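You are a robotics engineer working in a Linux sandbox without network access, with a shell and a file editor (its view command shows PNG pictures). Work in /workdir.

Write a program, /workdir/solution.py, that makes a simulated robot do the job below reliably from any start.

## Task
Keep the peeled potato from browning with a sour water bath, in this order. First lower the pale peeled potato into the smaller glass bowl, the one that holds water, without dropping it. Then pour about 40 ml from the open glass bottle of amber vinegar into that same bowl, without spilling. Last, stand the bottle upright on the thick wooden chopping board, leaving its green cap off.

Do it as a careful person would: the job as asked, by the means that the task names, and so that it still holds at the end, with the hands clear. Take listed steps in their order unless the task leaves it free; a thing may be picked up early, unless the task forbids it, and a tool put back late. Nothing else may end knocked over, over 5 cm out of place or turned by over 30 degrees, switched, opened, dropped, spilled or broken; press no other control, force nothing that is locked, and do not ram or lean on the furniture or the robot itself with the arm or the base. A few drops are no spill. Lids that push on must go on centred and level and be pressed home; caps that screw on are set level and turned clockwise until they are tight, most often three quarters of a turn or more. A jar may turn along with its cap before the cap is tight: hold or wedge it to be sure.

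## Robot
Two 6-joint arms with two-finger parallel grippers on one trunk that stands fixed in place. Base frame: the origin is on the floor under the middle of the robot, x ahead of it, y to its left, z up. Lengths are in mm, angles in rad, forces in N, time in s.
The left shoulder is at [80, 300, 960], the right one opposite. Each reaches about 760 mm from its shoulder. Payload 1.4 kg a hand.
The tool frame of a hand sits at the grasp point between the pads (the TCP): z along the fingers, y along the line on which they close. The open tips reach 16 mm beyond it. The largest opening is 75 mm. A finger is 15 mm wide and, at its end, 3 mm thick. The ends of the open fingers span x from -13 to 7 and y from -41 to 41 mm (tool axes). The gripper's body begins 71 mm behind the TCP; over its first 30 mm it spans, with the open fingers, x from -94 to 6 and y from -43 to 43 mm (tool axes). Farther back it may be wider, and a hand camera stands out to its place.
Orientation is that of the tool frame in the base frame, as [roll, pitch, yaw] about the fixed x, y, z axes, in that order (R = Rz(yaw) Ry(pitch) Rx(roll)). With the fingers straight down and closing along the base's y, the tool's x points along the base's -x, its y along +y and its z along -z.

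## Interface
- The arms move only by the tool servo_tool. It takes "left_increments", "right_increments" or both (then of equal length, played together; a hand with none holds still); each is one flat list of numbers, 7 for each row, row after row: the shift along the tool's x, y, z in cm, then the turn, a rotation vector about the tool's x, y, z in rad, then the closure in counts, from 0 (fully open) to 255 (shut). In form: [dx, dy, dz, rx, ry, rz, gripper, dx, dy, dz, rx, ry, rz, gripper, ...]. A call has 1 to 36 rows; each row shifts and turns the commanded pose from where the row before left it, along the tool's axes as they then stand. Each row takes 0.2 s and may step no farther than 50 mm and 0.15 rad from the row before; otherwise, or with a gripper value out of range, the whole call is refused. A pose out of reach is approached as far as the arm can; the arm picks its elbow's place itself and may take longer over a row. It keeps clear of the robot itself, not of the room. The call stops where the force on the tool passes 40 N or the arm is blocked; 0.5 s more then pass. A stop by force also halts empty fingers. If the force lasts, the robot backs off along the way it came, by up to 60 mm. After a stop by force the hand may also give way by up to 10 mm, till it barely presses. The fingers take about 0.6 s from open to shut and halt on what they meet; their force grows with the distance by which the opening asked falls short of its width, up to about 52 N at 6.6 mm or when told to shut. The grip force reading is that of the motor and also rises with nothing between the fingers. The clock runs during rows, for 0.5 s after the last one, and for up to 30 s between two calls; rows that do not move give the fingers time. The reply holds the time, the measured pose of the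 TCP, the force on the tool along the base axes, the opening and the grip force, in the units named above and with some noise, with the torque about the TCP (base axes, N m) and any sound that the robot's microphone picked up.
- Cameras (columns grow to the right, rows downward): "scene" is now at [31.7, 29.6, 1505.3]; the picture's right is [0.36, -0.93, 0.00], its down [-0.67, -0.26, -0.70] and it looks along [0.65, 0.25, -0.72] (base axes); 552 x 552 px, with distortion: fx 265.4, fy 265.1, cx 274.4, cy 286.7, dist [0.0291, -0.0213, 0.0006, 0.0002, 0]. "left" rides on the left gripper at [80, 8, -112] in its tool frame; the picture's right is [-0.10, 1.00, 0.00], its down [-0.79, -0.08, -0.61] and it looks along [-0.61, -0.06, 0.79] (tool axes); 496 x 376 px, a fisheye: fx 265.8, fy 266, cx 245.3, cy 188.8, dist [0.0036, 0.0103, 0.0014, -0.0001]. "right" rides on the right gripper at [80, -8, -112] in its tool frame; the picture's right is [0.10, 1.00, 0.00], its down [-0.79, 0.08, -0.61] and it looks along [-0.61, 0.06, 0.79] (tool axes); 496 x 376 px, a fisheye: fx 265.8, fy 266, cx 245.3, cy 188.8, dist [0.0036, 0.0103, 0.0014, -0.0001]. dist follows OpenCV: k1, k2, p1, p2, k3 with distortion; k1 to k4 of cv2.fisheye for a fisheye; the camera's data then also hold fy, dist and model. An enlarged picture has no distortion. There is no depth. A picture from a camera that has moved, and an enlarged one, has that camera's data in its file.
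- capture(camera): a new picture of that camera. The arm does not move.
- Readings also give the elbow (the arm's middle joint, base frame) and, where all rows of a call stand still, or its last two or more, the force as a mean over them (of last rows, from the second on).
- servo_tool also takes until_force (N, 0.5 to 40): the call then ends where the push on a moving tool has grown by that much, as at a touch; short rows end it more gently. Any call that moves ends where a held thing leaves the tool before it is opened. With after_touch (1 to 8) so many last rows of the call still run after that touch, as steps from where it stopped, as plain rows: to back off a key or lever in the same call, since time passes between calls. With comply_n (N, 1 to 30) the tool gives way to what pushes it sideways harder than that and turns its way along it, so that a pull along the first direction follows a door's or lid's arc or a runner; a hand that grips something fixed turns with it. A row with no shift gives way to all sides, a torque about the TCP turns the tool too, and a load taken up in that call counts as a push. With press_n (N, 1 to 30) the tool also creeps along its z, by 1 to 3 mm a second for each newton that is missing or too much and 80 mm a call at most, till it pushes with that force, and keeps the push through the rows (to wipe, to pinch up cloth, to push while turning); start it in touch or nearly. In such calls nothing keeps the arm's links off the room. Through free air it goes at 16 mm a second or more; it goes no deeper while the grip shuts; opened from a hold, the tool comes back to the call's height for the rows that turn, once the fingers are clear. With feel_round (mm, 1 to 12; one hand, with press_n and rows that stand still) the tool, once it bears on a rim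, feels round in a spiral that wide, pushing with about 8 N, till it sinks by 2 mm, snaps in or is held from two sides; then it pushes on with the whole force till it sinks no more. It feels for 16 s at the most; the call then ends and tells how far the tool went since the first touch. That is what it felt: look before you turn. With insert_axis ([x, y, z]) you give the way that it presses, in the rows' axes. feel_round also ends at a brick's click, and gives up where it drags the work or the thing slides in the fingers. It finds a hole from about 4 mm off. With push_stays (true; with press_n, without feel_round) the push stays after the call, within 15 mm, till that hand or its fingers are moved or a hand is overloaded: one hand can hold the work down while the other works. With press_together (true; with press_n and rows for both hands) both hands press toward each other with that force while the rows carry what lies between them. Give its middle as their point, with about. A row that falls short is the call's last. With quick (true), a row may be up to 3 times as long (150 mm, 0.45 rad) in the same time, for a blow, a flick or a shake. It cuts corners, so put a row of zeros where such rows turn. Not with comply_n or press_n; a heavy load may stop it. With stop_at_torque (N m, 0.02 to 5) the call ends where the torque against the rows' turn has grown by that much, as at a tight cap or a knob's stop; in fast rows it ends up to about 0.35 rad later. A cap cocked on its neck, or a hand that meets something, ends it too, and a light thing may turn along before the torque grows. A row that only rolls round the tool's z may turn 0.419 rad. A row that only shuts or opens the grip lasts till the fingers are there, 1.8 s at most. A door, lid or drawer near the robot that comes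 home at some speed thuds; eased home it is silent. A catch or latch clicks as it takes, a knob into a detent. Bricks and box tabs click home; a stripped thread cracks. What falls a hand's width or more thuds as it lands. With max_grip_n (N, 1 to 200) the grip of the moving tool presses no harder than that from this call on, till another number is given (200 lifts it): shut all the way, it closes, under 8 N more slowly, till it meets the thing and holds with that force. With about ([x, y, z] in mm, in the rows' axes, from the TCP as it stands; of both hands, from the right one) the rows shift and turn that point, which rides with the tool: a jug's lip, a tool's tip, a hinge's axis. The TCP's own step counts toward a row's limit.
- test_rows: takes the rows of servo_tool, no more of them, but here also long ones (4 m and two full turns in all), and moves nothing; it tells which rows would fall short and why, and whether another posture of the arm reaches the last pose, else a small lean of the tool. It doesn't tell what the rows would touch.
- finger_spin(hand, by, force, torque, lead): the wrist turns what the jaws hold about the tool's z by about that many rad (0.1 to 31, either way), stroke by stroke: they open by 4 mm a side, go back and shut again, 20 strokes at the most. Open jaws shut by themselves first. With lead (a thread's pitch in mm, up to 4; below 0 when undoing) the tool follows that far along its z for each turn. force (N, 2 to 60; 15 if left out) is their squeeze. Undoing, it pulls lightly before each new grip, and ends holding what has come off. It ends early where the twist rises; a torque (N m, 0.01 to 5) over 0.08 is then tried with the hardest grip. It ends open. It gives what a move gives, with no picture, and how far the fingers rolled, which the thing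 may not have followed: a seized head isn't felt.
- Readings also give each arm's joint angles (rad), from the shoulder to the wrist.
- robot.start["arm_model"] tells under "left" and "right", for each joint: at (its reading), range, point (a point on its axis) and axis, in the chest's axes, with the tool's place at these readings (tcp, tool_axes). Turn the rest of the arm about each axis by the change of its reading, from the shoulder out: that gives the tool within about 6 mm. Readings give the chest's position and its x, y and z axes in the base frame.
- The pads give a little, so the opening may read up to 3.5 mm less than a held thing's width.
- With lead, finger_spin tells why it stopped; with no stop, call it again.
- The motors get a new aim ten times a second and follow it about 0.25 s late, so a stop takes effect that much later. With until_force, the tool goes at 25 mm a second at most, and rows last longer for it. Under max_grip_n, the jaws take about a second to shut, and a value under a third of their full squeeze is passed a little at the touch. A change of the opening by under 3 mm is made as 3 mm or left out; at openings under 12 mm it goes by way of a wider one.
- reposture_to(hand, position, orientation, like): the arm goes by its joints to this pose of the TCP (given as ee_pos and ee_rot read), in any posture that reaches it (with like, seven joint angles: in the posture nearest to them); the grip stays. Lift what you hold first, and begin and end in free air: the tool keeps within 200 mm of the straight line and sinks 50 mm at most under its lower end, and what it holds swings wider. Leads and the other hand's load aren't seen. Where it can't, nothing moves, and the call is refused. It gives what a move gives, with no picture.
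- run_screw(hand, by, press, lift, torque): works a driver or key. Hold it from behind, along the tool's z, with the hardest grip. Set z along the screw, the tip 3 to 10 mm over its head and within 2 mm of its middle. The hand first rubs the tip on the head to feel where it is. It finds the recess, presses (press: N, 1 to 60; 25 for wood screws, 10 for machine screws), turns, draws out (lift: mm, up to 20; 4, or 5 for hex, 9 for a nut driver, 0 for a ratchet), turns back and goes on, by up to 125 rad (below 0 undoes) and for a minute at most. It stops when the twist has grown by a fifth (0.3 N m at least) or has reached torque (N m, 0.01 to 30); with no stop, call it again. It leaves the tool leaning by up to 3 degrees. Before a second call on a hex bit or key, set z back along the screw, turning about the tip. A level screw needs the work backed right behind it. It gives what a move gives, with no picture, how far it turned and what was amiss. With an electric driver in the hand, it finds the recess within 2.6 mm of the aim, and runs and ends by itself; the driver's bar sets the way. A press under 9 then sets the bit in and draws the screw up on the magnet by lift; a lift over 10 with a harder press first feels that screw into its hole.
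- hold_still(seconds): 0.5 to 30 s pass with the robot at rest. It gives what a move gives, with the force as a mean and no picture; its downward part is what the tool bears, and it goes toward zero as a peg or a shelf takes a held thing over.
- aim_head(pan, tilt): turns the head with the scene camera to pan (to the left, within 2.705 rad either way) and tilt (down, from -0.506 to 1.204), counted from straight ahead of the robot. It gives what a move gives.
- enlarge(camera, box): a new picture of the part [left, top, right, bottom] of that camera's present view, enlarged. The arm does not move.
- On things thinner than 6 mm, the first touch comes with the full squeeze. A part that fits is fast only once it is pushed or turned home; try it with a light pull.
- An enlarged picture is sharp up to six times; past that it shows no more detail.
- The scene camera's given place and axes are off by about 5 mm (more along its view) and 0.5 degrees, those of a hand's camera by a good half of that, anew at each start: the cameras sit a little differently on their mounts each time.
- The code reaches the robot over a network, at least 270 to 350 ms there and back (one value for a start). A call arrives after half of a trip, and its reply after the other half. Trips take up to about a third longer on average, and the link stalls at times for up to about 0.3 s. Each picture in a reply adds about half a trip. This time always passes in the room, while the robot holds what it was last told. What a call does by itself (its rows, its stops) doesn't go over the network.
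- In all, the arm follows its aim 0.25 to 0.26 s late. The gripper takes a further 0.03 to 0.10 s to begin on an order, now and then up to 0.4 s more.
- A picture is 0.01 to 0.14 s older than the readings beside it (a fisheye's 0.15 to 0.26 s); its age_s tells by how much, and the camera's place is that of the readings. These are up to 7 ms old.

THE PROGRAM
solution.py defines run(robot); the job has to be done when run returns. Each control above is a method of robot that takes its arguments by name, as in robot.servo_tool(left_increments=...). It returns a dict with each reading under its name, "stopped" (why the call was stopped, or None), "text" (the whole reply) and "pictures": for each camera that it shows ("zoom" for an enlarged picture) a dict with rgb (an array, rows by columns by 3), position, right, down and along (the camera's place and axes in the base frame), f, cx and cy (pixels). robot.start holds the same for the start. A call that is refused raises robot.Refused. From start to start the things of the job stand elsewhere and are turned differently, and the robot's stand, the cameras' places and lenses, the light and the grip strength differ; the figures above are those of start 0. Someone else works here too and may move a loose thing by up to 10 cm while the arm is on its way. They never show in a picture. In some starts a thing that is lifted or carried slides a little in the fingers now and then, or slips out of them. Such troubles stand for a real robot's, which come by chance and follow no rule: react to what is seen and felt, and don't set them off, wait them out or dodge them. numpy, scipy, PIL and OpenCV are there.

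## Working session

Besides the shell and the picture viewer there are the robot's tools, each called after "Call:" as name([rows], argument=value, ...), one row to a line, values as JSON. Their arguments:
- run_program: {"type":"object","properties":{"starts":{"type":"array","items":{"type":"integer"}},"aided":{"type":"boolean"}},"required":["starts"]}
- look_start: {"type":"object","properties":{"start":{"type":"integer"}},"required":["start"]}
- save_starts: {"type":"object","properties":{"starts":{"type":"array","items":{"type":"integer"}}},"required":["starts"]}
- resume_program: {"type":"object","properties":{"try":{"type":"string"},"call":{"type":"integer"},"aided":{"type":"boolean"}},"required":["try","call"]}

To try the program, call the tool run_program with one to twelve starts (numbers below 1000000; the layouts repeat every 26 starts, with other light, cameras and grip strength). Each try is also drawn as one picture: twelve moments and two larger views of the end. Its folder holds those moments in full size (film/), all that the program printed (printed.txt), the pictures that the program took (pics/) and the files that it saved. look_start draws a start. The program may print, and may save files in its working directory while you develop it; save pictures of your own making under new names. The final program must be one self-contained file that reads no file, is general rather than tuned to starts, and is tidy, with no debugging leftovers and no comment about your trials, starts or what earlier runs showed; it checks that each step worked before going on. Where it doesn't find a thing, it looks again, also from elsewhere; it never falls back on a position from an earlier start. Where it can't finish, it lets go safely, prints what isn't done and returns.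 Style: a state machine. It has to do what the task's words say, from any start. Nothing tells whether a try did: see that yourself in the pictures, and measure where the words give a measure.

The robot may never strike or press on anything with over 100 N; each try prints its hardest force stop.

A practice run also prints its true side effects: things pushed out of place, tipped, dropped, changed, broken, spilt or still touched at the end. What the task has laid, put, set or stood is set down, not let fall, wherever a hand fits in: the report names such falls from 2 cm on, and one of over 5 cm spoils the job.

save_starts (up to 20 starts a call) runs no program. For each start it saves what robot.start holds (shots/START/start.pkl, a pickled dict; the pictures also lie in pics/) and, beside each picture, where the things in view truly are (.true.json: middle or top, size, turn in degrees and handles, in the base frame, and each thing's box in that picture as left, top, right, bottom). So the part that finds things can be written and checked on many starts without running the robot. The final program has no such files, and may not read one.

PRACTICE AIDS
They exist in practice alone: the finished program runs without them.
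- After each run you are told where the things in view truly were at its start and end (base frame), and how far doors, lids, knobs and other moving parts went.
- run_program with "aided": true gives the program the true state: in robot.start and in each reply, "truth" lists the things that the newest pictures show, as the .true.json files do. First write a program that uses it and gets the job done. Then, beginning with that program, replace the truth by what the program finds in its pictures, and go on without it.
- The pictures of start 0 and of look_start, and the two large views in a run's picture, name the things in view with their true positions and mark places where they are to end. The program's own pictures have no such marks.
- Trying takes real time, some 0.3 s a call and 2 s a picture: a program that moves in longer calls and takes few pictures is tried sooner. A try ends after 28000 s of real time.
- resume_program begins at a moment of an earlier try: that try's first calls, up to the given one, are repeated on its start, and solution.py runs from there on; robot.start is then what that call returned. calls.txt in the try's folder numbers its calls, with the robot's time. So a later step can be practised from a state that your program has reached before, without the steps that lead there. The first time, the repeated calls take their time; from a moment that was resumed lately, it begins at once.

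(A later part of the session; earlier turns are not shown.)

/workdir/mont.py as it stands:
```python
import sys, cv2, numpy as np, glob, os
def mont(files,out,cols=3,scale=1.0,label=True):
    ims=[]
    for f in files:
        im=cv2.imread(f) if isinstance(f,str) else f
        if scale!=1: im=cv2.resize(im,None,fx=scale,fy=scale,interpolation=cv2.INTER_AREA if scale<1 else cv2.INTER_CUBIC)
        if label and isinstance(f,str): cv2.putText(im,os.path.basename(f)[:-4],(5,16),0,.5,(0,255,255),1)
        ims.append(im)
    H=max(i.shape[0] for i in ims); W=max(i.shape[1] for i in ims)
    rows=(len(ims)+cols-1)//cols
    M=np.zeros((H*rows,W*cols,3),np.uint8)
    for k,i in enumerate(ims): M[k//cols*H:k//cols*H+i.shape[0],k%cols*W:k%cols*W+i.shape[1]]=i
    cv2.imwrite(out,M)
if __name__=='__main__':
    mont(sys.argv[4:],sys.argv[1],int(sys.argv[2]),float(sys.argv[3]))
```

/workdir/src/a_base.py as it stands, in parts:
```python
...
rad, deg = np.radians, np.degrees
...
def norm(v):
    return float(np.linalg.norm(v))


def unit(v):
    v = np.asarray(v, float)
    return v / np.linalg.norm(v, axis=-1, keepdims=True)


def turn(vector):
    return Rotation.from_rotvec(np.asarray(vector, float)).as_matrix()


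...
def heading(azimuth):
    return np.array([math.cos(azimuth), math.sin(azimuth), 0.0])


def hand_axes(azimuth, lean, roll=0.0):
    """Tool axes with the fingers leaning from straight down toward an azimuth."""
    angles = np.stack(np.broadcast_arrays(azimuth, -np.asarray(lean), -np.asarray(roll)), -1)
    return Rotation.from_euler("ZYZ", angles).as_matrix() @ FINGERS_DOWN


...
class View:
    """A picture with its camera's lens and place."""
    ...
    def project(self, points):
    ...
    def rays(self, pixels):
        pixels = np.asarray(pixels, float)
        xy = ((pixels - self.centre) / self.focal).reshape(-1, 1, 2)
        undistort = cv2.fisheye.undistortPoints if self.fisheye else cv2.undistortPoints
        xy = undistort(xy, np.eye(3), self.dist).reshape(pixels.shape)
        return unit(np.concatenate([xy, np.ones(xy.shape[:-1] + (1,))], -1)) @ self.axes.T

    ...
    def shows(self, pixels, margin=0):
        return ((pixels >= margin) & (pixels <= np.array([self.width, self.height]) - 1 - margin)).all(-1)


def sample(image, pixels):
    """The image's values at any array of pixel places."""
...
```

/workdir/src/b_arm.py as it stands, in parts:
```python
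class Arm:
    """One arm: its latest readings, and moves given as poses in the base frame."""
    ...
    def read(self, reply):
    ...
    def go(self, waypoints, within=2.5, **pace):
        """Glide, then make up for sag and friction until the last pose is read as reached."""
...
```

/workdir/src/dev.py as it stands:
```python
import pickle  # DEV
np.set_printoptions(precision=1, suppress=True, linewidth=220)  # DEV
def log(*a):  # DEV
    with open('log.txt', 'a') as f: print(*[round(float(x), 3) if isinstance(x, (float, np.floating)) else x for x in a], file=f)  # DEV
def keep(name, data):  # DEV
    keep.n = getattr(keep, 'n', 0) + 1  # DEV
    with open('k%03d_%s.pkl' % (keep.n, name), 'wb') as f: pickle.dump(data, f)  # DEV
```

View /workdir/dbg/a.png

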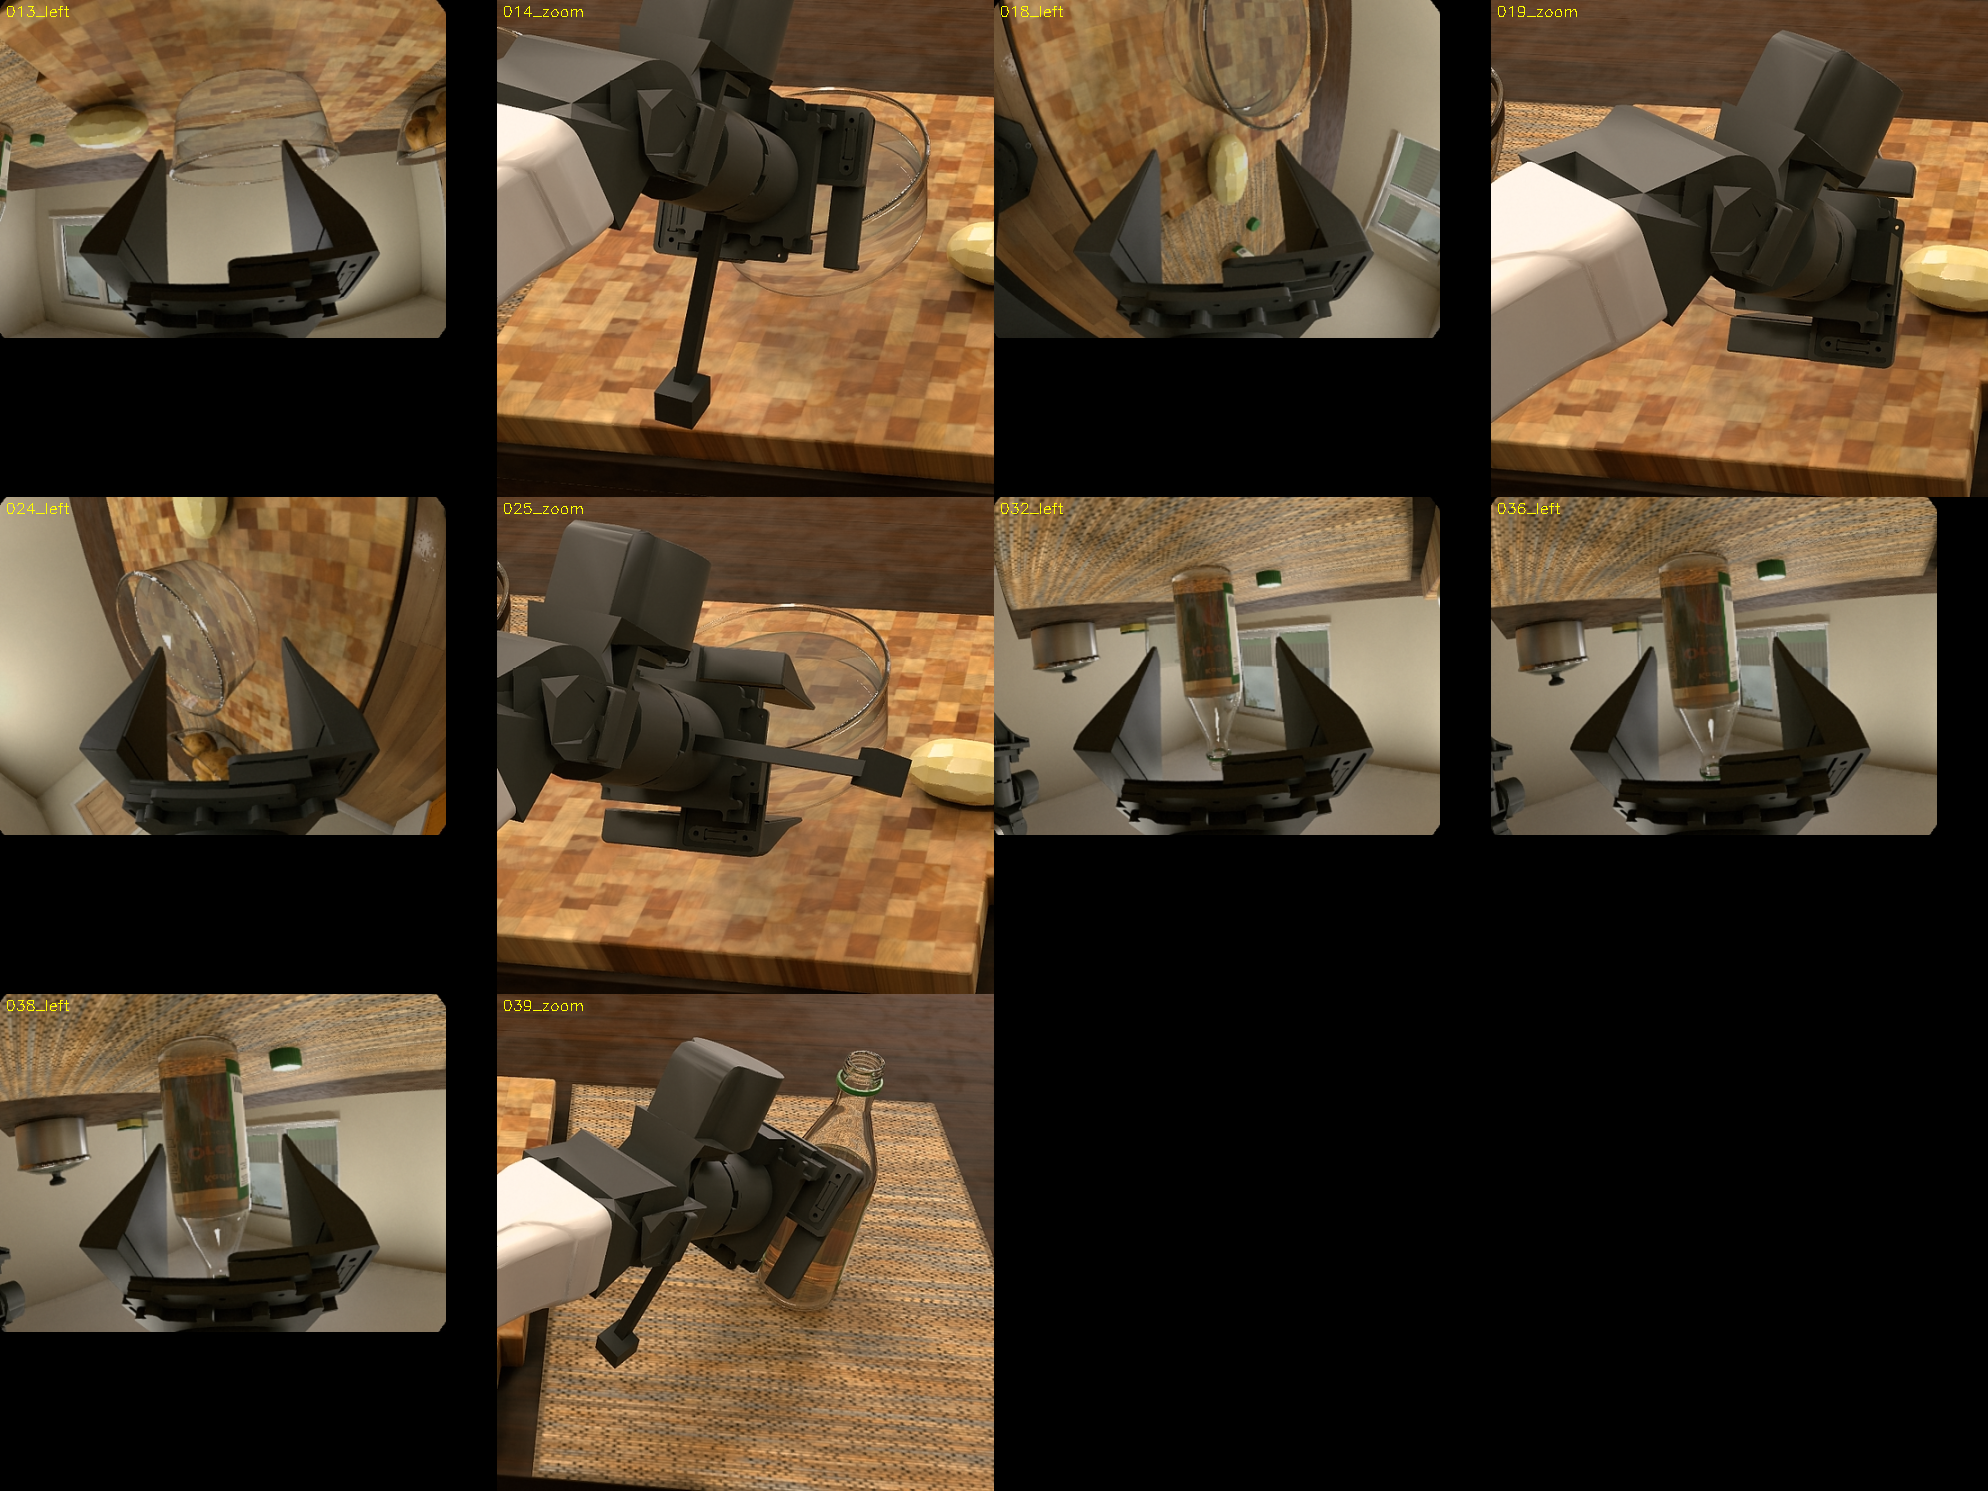

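```bash
cd /workdir; cat > dv.py <<'E'
import sys, glob, pickle, os, json, time
for _f in sorted(glob.glob('/workdir/src/[a-w]_*.py')): exec(compile(open(_f).read(),_f,'exec'))
from mont import mont
np.set_printoptions(precision=1,suppress=True,linewidth=200)
def log(*a): pass
def keep(*a): pass
def ld(f): return pickle.load(open(f,'rb'))
def vw(r): return View(list(r['pictures'].values())[0])
def tr(r): return {t['name']:t for t in r['truth']}
def bgr(v,s=1): 
    im=v.rgb[...,::-1].copy()
    return im if s==1 else cv2.resize(im,None,fx=s,fy=s,interpolation=cv2.INTER_CUBIC)
def draw(im,v,P,col=(0,255,255),s=1,closed=False,dots=False):
    q=(v.project(P)+.5)*s-.5
    if dots:
        for a in q.reshape(-1,2):
            if np.abs(a).max()<5000: cv2.circle(im,(int(a[0]*16),int(a[1]*16)),20,col,-1,cv2.LINE_AA,4)
    else: cv2.polylines(im,[np.clip(q*16,-1e6,1e6).astype(np.int32)],closed,col,1,cv2.LINE_AA,4)
def circ(c,r,n=60):
    a=np.linspace(0,2*np.pi,n); return np.asarray(c,float)+r*np.c_[np.cos(a),np.sin(a),0*a]
E
cat > t2.py <<'E'
from dv import *
ims=[]
for s in (0,12,2):
    for f in glob.glob(f'runs/006_start{s}/k004*')+glob.glob(f'runs/006_start{s}/k011*'):
        r=ld(f); v=vw(r); T=tr(ld(glob.glob(f'runs/006_start{s}/k001*')[0])); im=bgr(v)
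        c=np.array(T['glass water bowl']['centre']); draw(im,v,circ([*c[:2],1046],97))
        b=np.array(T['vinegar bottle']['centre'])
        for z,rr in((921,33),(1050,33),(1155,13)): draw(im,v,circ([*b[:2],z],rr))
        draw(im,v,np.array([T['peeled potato']['centre']]),dots=True,col=(0,0,255))
        ims.append(im)
mont(ims[0::2]+ims[1::2],'dbg/a.png',3)
r=ld('runs/006_start2/k003_board.pkl'); v=vw(r)
X,Y=np.meshgrid(np.arange(850,330,-1.),np.arange(500,-40,-1.),indexing='ij')
top=sample(v.rgb,v.project(np.stack([X,Y,0*X+960],-1)))[...,::-1].copy()
cv2.rectangle(top,(500-448,850-804),(500-8,850-375),(0,255,255),1)
# bottle side view
r=ld('runs/006_start2/k002_bottle.pkl'); v=vw(r); im=bgr(v)
b=np.array(tr(r)['vinegar bottle']['centre'])
for z,rr in((922,33),(1050,33),(1155,13)): draw(im,v,circ([*b[:2],z],rr))
mont([top,im],'dbg/b.png',2)
E
python3 t2.py
```

```text
(no output)
```

View /workdir/dbg/a.png

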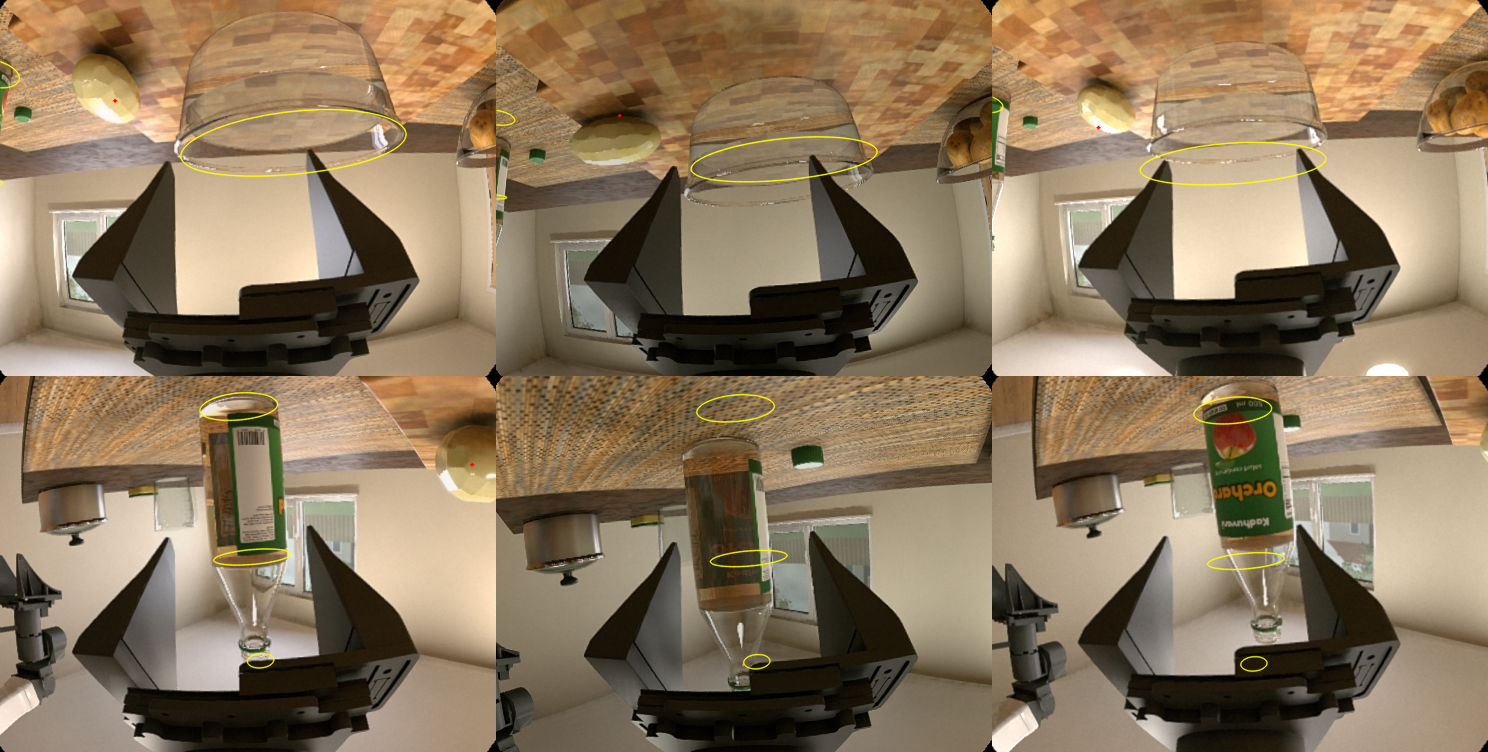

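View /workdir/dbg/b.png

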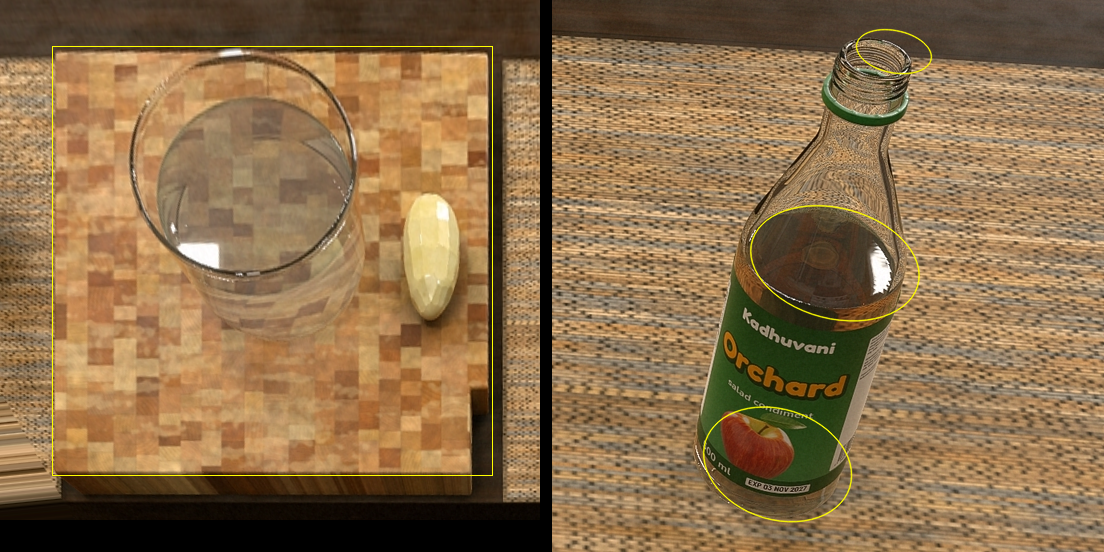

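```bash
cd /workdir; cat > t3.py <<'E'
from dv import *
def contrast(g,mask,s=1.0,S=9):
    m=mask.astype(np.float32)
    def blur(a,k): return cv2.GaussianBlur(a*m,(0,0),k)/(cv2.GaussianBlur(m,(0,0),k)+1e-4)
    g=np.log(g.astype(np.float32)+8)
    return (blur(g,s)-blur(g,S))*m
def register(hv,sv,valid,dbg=None):
    uu,vv=np.meshgrid(np.arange(hv.width),np.arange(hv.height)); px=np.stack([uu,vv],-1).astype(float)
    cam=hv.rays(px)@hv.axes
    g=hv.rgb[...,1].astype(np.float32); rgb=hv.rgb.astype(np.float32)
    wood=(rgb[...,0]>1.25*rgb[...,2]+5)&(rgb[...,0]>50)
    A=contrast(g,wood)
    o0,R0=hv.origin.copy(),hv.axes.copy()
    for reach,tol in ((56,4),(12,2),(5,1.2)):
        d=cam@hv.axes.T; t=(960-hv.origin[2])/np.minimum(d[...,2],-1e-3); P=hv.origin+d*t[...,None]
        ok=valid(P)&(d[...,2]<-.22)
        B=contrast(sample(sv.rgb[...,1].astype(np.float32),sv.project(P)),ok)
        h=16; W=[];Q=[]
        Ap=np.pad(A,reach+h)
        for y in range(h,hv.height-h,12):
            for x in range(h,hv.width-h,12):
                if ok[y-h:y+h+1,x-h:x+h+1].mean()<.9: continue
                m=cv2.matchTemplate(Ap[y:y+2*(reach+h)+1,x:x+2*(reach+h)+1],B[y-h:y+h+1,x-h:x+h+1],cv2.TM_CCOEFF_NORMED)
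                j,i=np.unravel_index(m.argmax(),m.shape)
                if m[j,i]<.5 or not(0<i<2*reach and 0<j<2*reach): continue
                dx=.5*(m[j,i-1]-m[j,i+1])/(m[j,i-1]-2*m[j,i]+m[j,i+1]-1e-9); dy=.5*(m[j-1,i]-m[j+1,i])/(m[j-1,i]-2*m[j,i]+m[j+1,i]-1e-9)
                W.append(P[y,x]); Q.append((x+i-reach+dx,y+j-reach+dy))
        W=np.array(W);Q=np.array(Q)
        if len(W)<8: return None
        c=hv.rays(Q)@hv.axes; n=c[:,:2]/c[:,2:]
        okk,rv,tv,inl=cv2.solvePnPRansac(W,n,np.eye(3),None,reprojectionError=tol/265*1.3,iterationsCount=500,flags=cv2.SOLVEPNP_AP3P)
        if not okk: return None
        inl=inl[:,0]
        def res(x):
            hv.origin=o0+x[:3]; hv.axes=turn(x[3:]/100)@R0
            return np.r_[(hv.project(W[inl])-Q[inl]).ravel(),x[:3]/15,x[3:]/8]
        s=least_squares(res,np.zeros(6),loss='soft_l1'); e=res(s.x)
        msg=(len(W),len(inl),round(float(np.std(e)),2))
    return s.x,msg
if __name__=='__main__':
  for s in (0,12,2):
    r=ld(glob.glob(f'runs/006_start{s}/k003*')[0]); sv=vw(r); T=tr(ld(glob.glob(f'runs/006_start{s}/k001*')[0]))
    bc=np.array(T['chopping board']['centre'])
    valid=lambda P:(np.abs(P[...,0]-bc[0])<215)&(np.abs(P[...,1]-bc[1])<220)
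    for f in sorted(glob.glob(f'runs/006_start{s}/k*_hand.pkl')):
        hr=ld(f); hv=vw(hr); t0=time.time(); o0=hv.origin.copy()
        out=register(hv,sv,valid)
        if out is None: print(s,f,'fail'); continue
        x,msg=out
        R=turn(x[3:]/100); Rt=R0=None
        tcp_off=hv.axes.T
        from_cam=np.array([-80,-8,112.]); camR=np.column_stack([[-0.10,1,0],[-.79,-.08,-.61],[-.61,-.06,.79]])
        Rtool=vw(hr).axes@camR.T
        print(s,f[-13:],'dcam',x[:3],'rot deg',deg(x[3:]/100),'dTCP',x[:3]+(R-np.eye(3))@Rtool@from_cam,'dWrist',x[:3]+(R-np.eye(3))@Rtool@(from_cam+[-44,0,-166]),msg,round(time.time()-t0,1))
E
python3 t3.py
```

```text
0 k004_hand.pkl dcam [-0.4 -5.9 -4.6] rot deg [-1.5 -1.1  1.6] dTCP [ 0.2 -2.6 -1.9] dWrist [-2.6 -1.1 -3.6] (89, 60, 0.28) 1.1
0 k006_hand.pkl dcam [-7.9 -4.8 -8.2] rot deg [-2.5 -1.6  1.7] dTCP [-3.2 -6.  -2.6] dWrist [-5.2 -4.5 -4. ] (171, 151, 0.29) 0.8
0 k008_hand.pkl dcam [-2.1 -1.7 -6.2] rot deg [-1.  -0.4  1.7] dTCP [-4.  -0.3 -6.9] dWrist [-6.2 -1.9 -8.5] (283, 235, 0.27) 1.1
12 k004_hand.pkl dcam [ 5.5  4.3 -5. ] rot deg [1.5 4.1 0.4] dTCP [  3.7   6.  -14.8] dWrist [14.5  1.5 -9.1] (284, 252, 0.23) 1.0
12 k006_hand.pkl dcam [13.5  5.3 -3.5] rot deg [2.9 3.5 0.7] dTCP [  9.   10.6 -11.7] dWrist [16.9  3.3 -7.2] (238, 195, 0.27) 0.8
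12 k008_hand.pkl dcam [ 14.   -1.7 -12. ] rot deg [1.4 4.2 0.3] dTCP [  8.1   0.5 -16.1] dWrist [16.8 -3.  -6.8] (303, 253, 0.33) 0.8
2 k004_hand.pkl dcam [-8.1  6.1  3.6] rot deg [-0.1 -4.  -2.2] dTCP [-7.3  1.  13.1] dWrist [-17.3   4.6   6.7] (163, 147, 0.23) 1.1
2 k006_hand.pkl dcam [-4.6 -0.9  9.6] rot deg [-1.3 -2.6 -2.3] dTCP [-4.2 -5.7 14.8] dWrist [-10.9   1.7  10.3] (193, 163, 0.25) 1.7
2 k008_hand.pkl dcam [-19.8  -0.7   6.8] rot deg [ 0.2 -3.6 -2.2] dTCP [-12.3  -3.9  12.7] dWrist [-17.8   0.3   5.2] (220, 202, 0.31) 1.5
```

```bash
cd /workdir; cat > src/x2.py <<'E'

def run(robot):
    L = Arm(robot, 'left')
    b = np.array([526., -140, 1021]); az = math.atan2(b[1] - 300, b[0] - 60)
    for k, (so, dz, lean) in enumerate(((110, 120, 60), (110, 40, 60))):
        L.go([(b - so * heading(az) + [0, 0, dz], hand_axes(az, rad(lean)))])
        r = robot.capture(camera='left'); keep('pre', r); v = vw = View(r['pictures']['left'])
        for z, h in (((85, 52), (10, 52)) if k == 0 else ((-60, 52), (10, 52))):
            u, w = v.project(b + [0, 0, z]) - [0, 18]
            w = max(w, h)
            keep('z', robot.enlarge(camera='left', box=[int(u - h * 1.32), int(w - h), int(u + h * 1.32), int(w + h)]))
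E
cat src/a_base.py src/dev.py src/b_arm.py src/x2.py > solution.py; tail -3 runs/006_start2/calls.txt
```

```text
32 51.5 s servo_tool
33 51.9 s capture
34 52.5 s enlarge
```

Call:
resume_program(try="006_start2", call=34, aided=true)

```text
start 2: the program ran to its end; ended at 63 s after 10 calls; force stops 0; side effects: none; picture: runs/007_start2/film.png
truly, at the start (base frame, mm): peeled potato middle [572.0, 62.0, 983.0], turned 0.0 degrees; glass water bowl middle [590.0, 218.0, 1003.0], turned 90.0 degrees; vinegar bottle middle [526.0, -140.0, 1038.0], turned -116.0 degrees; chopping board middle [590.0, 228.0, 940.0], turned 90.0 degrees; woven placemat middle [609.0, -202.0, 921.0], its own corners [[849.0, -398.0, 921.0], [849.0, -7.0, 921.0], [369.0, -8.0, 921.0], [372.0, -396.0, 921.0]], 100% lying open; lid middle [650.0, -180.0, 929.0], turned 90.0 degrees; potato middle [575.0, 607.0, 997.0], turned 33.0 degrees; potato middle [602.0, 555.0, 1008.0], turned -175.0 degrees; potato middle [577.0, 670.0, 976.0], turned 84.0 degrees; saucepan lid middle [492.0, -652.0, 1035.0], turned -70.0 degrees; saucepan middle [520.0, -730.0, 969.0], turned -70.0 degrees; woven placemat middle [609.0, 664.0, 921.0], its own corners [[849.0, 469.0, 921.0], [849.0, 859.0, 921.0], [369.0, 859.0, 921.0], [369.0, 469.0, 921.0]], 100% lying open; large glass bowl middle [642.0, 634.0, 979.0], turned 90.0 degrees
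truly, at the end (base frame, mm): peeled potato middle [572.0, 62.0, 983.0], turned 0.0 degrees; glass water bowl middle [590.0, 218.0, 1003.0], turned 90.0 degrees; vinegar bottle middle [526.0, -140.0, 1038.0], turned -116.0 degrees; chopping board middle [590.0, 228.0, 940.0], turned 90.0 degrees; woven placemat middle [609.0, -203.0, 921.0], its own corners [[849.0, -398.0, 921.0], [849.0, -7.0, 921.0], [369.0, -8.0, 921.0], [371.0, -396.0, 921.0]], 100% lying open; lid middle [650.0, -180.0, 929.0], turned 90.0 degrees; saucepan lid middle [492.0, -652.0, 1035.0], turned -70.0 degrees; saucepan middle [520.0, -730.0, 969.0], turned -70.0 degrees
```

```bash
cd /workdir; d=$(ls -d runs/007*); cat $d/pics/*zoom.json | head -c 400; python3 mont.py dbg/a.png 3 1 $(ls $d/pics/*.png | tail -6)
```

```text
{"position": [39.2, 8.4, 1509.6], "right": [0.0986, -0.9951, 0.0], "down": [-0.6777, -0.0672, -0.7323], "along": [0.7287, 0.0722, -0.681], "f": 1092.5, "cx": 57.7, "cy": 168.5, "age_s": 0.034}{"position": [351.1, 35.1, 1129.1], "right": [0.7163, 0.6928, 0.0825], "down": [-0.1506, 0.0381, 0.9879], "along": [0.6813, -0.72, 0.1315], "f": 856.5, "cx": 241.4, "cy": 526.0, "age_s": 0.163}{"position": [3
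```

View /workdir/dbg/a.png

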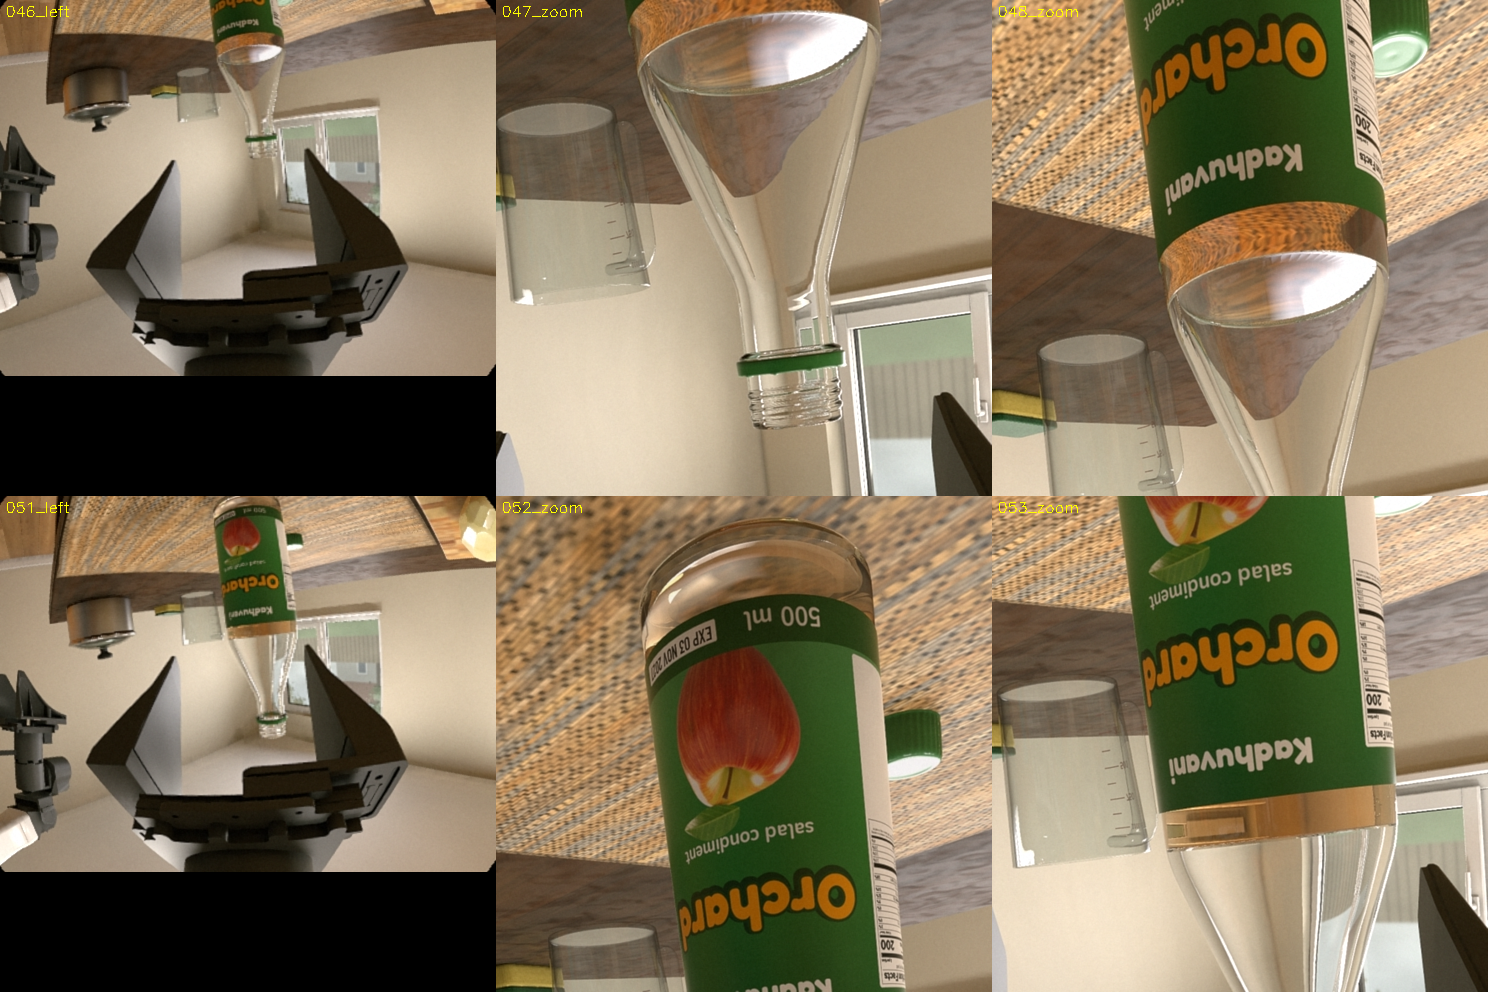

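```bash
cd /workdir; cat > t4.py <<'E'
from dv import *
fs=sorted(glob.glob('runs/007_start2/k*.pkl')); V=[vw(ld(f)) for f in fs]
def edgefit(v,p0,p1):
    p0=np.array(p0,float);p1=np.array(p1,float); t=np.linspace(0,1,40)[:,None]; n=np.array([1.,0])
    s=np.arange(-6,6.01,.25); P=(p0+(p1-p0)*t)[:,None]+s[None,:,None]*n
    I=sample(cv2.GaussianBlur(v.rgb.astype(np.float32),(0,0),.8),P); g=np.abs(np.gradient(I,axis=1)).sum(-1)
    Q=P[np.arange(40),g.argmax(1)]
    return Q
def pose(items):
    rays=[(v.rays(edgefit(v,a,b)),sg) for v,a,b,sg in items]; o=items[0][0].origin
    def res(x):
        c=np.array([x[0],x[1],1000.]); a=unit([x[2],x[3],1])
        return np.concatenate([np.abs(unit(np.cross(d,a))@(c-o))-32.9 for d,sg in rays])
    s=least_squares(res,[526,-140,0,0],loss='soft_l1',f_scale=.2); x=s.x
    print(x[:2],deg(x[2:]),np.median(np.abs(s.fun)))
    return np.array([x[0],x[1],1000.]),unit([x[2],x[3],1])
c,a=pose([(V[4],(152,164),(192,489),0),(V[4],(379,124),(409,489),1),(V[5],(128,4),(168,310),0),(V[5],(383,4),(402,290),1)])
def bill(v,c,a,z0,z1,k=5):
    e=unit(np.cross(a,c-v.origin)); Z,X=np.meshgrid(np.arange(z1,z0,-1/k),np.arange(-42,42,1/k),indexing='ij')
    q=v.project(c+Z[...,None]*a+X[...,None]*e); im=sample(v.rgb,q)[...,::-1].copy(); im[~v.shows(q)]=0
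    for z in range(int(z0//10*10),int(z1),10):
        y=int((z1-z)*k); cv2.line(im,(0,y),(14,y),(0,255,255)); cv2.putText(im,str(z),(15,y+4),0,.35,(0,255,255)); cv2.line(im,(42*k-4,y),(42*k+4,y),(255,0,255))
    for x in range(-40,41,10): cv2.line(im,((42+x)*k,0),((42+x)*k,10),(0,255,255))
    return im
# heights of features on the near side
def near(v,px,r):
    d=v.rays(np.array(px,float)); w=v.origin-c; dp=d-(d@a)*a; wp=w-(w@a)*a
    A=dp@dp;B=2*dp@wp;C=wp@wp-r*r; t=(-B-np.sqrt(B*B-4*A*C))/2/A
    return (w+t*d)@a
print('label bottom',near(V[4],(262,104),32.9),'base',near(V[4],(262,22),29),'label top',near(V[5],(288,297),32.9),'level',near(V[5],(288,343),32.5))
z0=near(V[4],(262,22),29); c=c+a*z0
print('cam height',(V[3].origin-c)@a,'dist',norm(np.cross(V[3].origin-c,a)))
# second pose: same bottle, by label edges
im=[bill(V[3],c,a,-10,245,4),bill(V[5],c,a,-10,245,4)]
def res(x):
    cc=c+x[:3]; aa=turn([x[3],x[4],0])@a; out=[]
    for v,p0,p1 in((V[2],(133,4),(166,250)),(V[2],(364,4),(393,210))):
        d=v.rays(edgefit(v,p0,p1)); out.append(np.abs(unit(np.cross(d,aa))@(cc-v.origin))-32.9)
    d=V[1].rays(np.array([295,362.])); P=cc+aa*214-15.5*unit(np.cross(aa,np.cross(cc-V[1].origin,aa)))*1
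    d2=V[2].rays(np.array([292,203.])); P2=cc+aa*(near(V[5],(288,297),32.9))-32.9*unit(np.cross(aa,np.cross(cc-V[1].origin,aa)))
    out.append(5*np.cross(P2-V[2].origin,d2)@V[2].axes[:,:1]); out.append(5*np.cross(P-V[1].origin,d)@V[1].axes[:,1:2]); out.append(x[3:]*20)
    return np.concatenate(out)
x=least_squares(res,np.zeros(5),loss='soft_l1',f_scale=.3).x; print(x[:3],deg(x[3:]))
im.append(bill(V[1],c+x[:3],turn([x[3],x[4],0])@a,-10,245,4))
mont(im,'dbg/a.png',3)
E
python3 t4.py
```

```text
[ 532. -132.] [ 4.2 -1.1] 0.13730709229693616
label bottom -77.56345610421857 base -96.95391783290394 label top 24.632695706123204 level 35.52543449755526
cam height 127.41796781457042 dist 248.42421401958998
[ 1.1 -5.5  0.7] [-2.3 -1.9]
```

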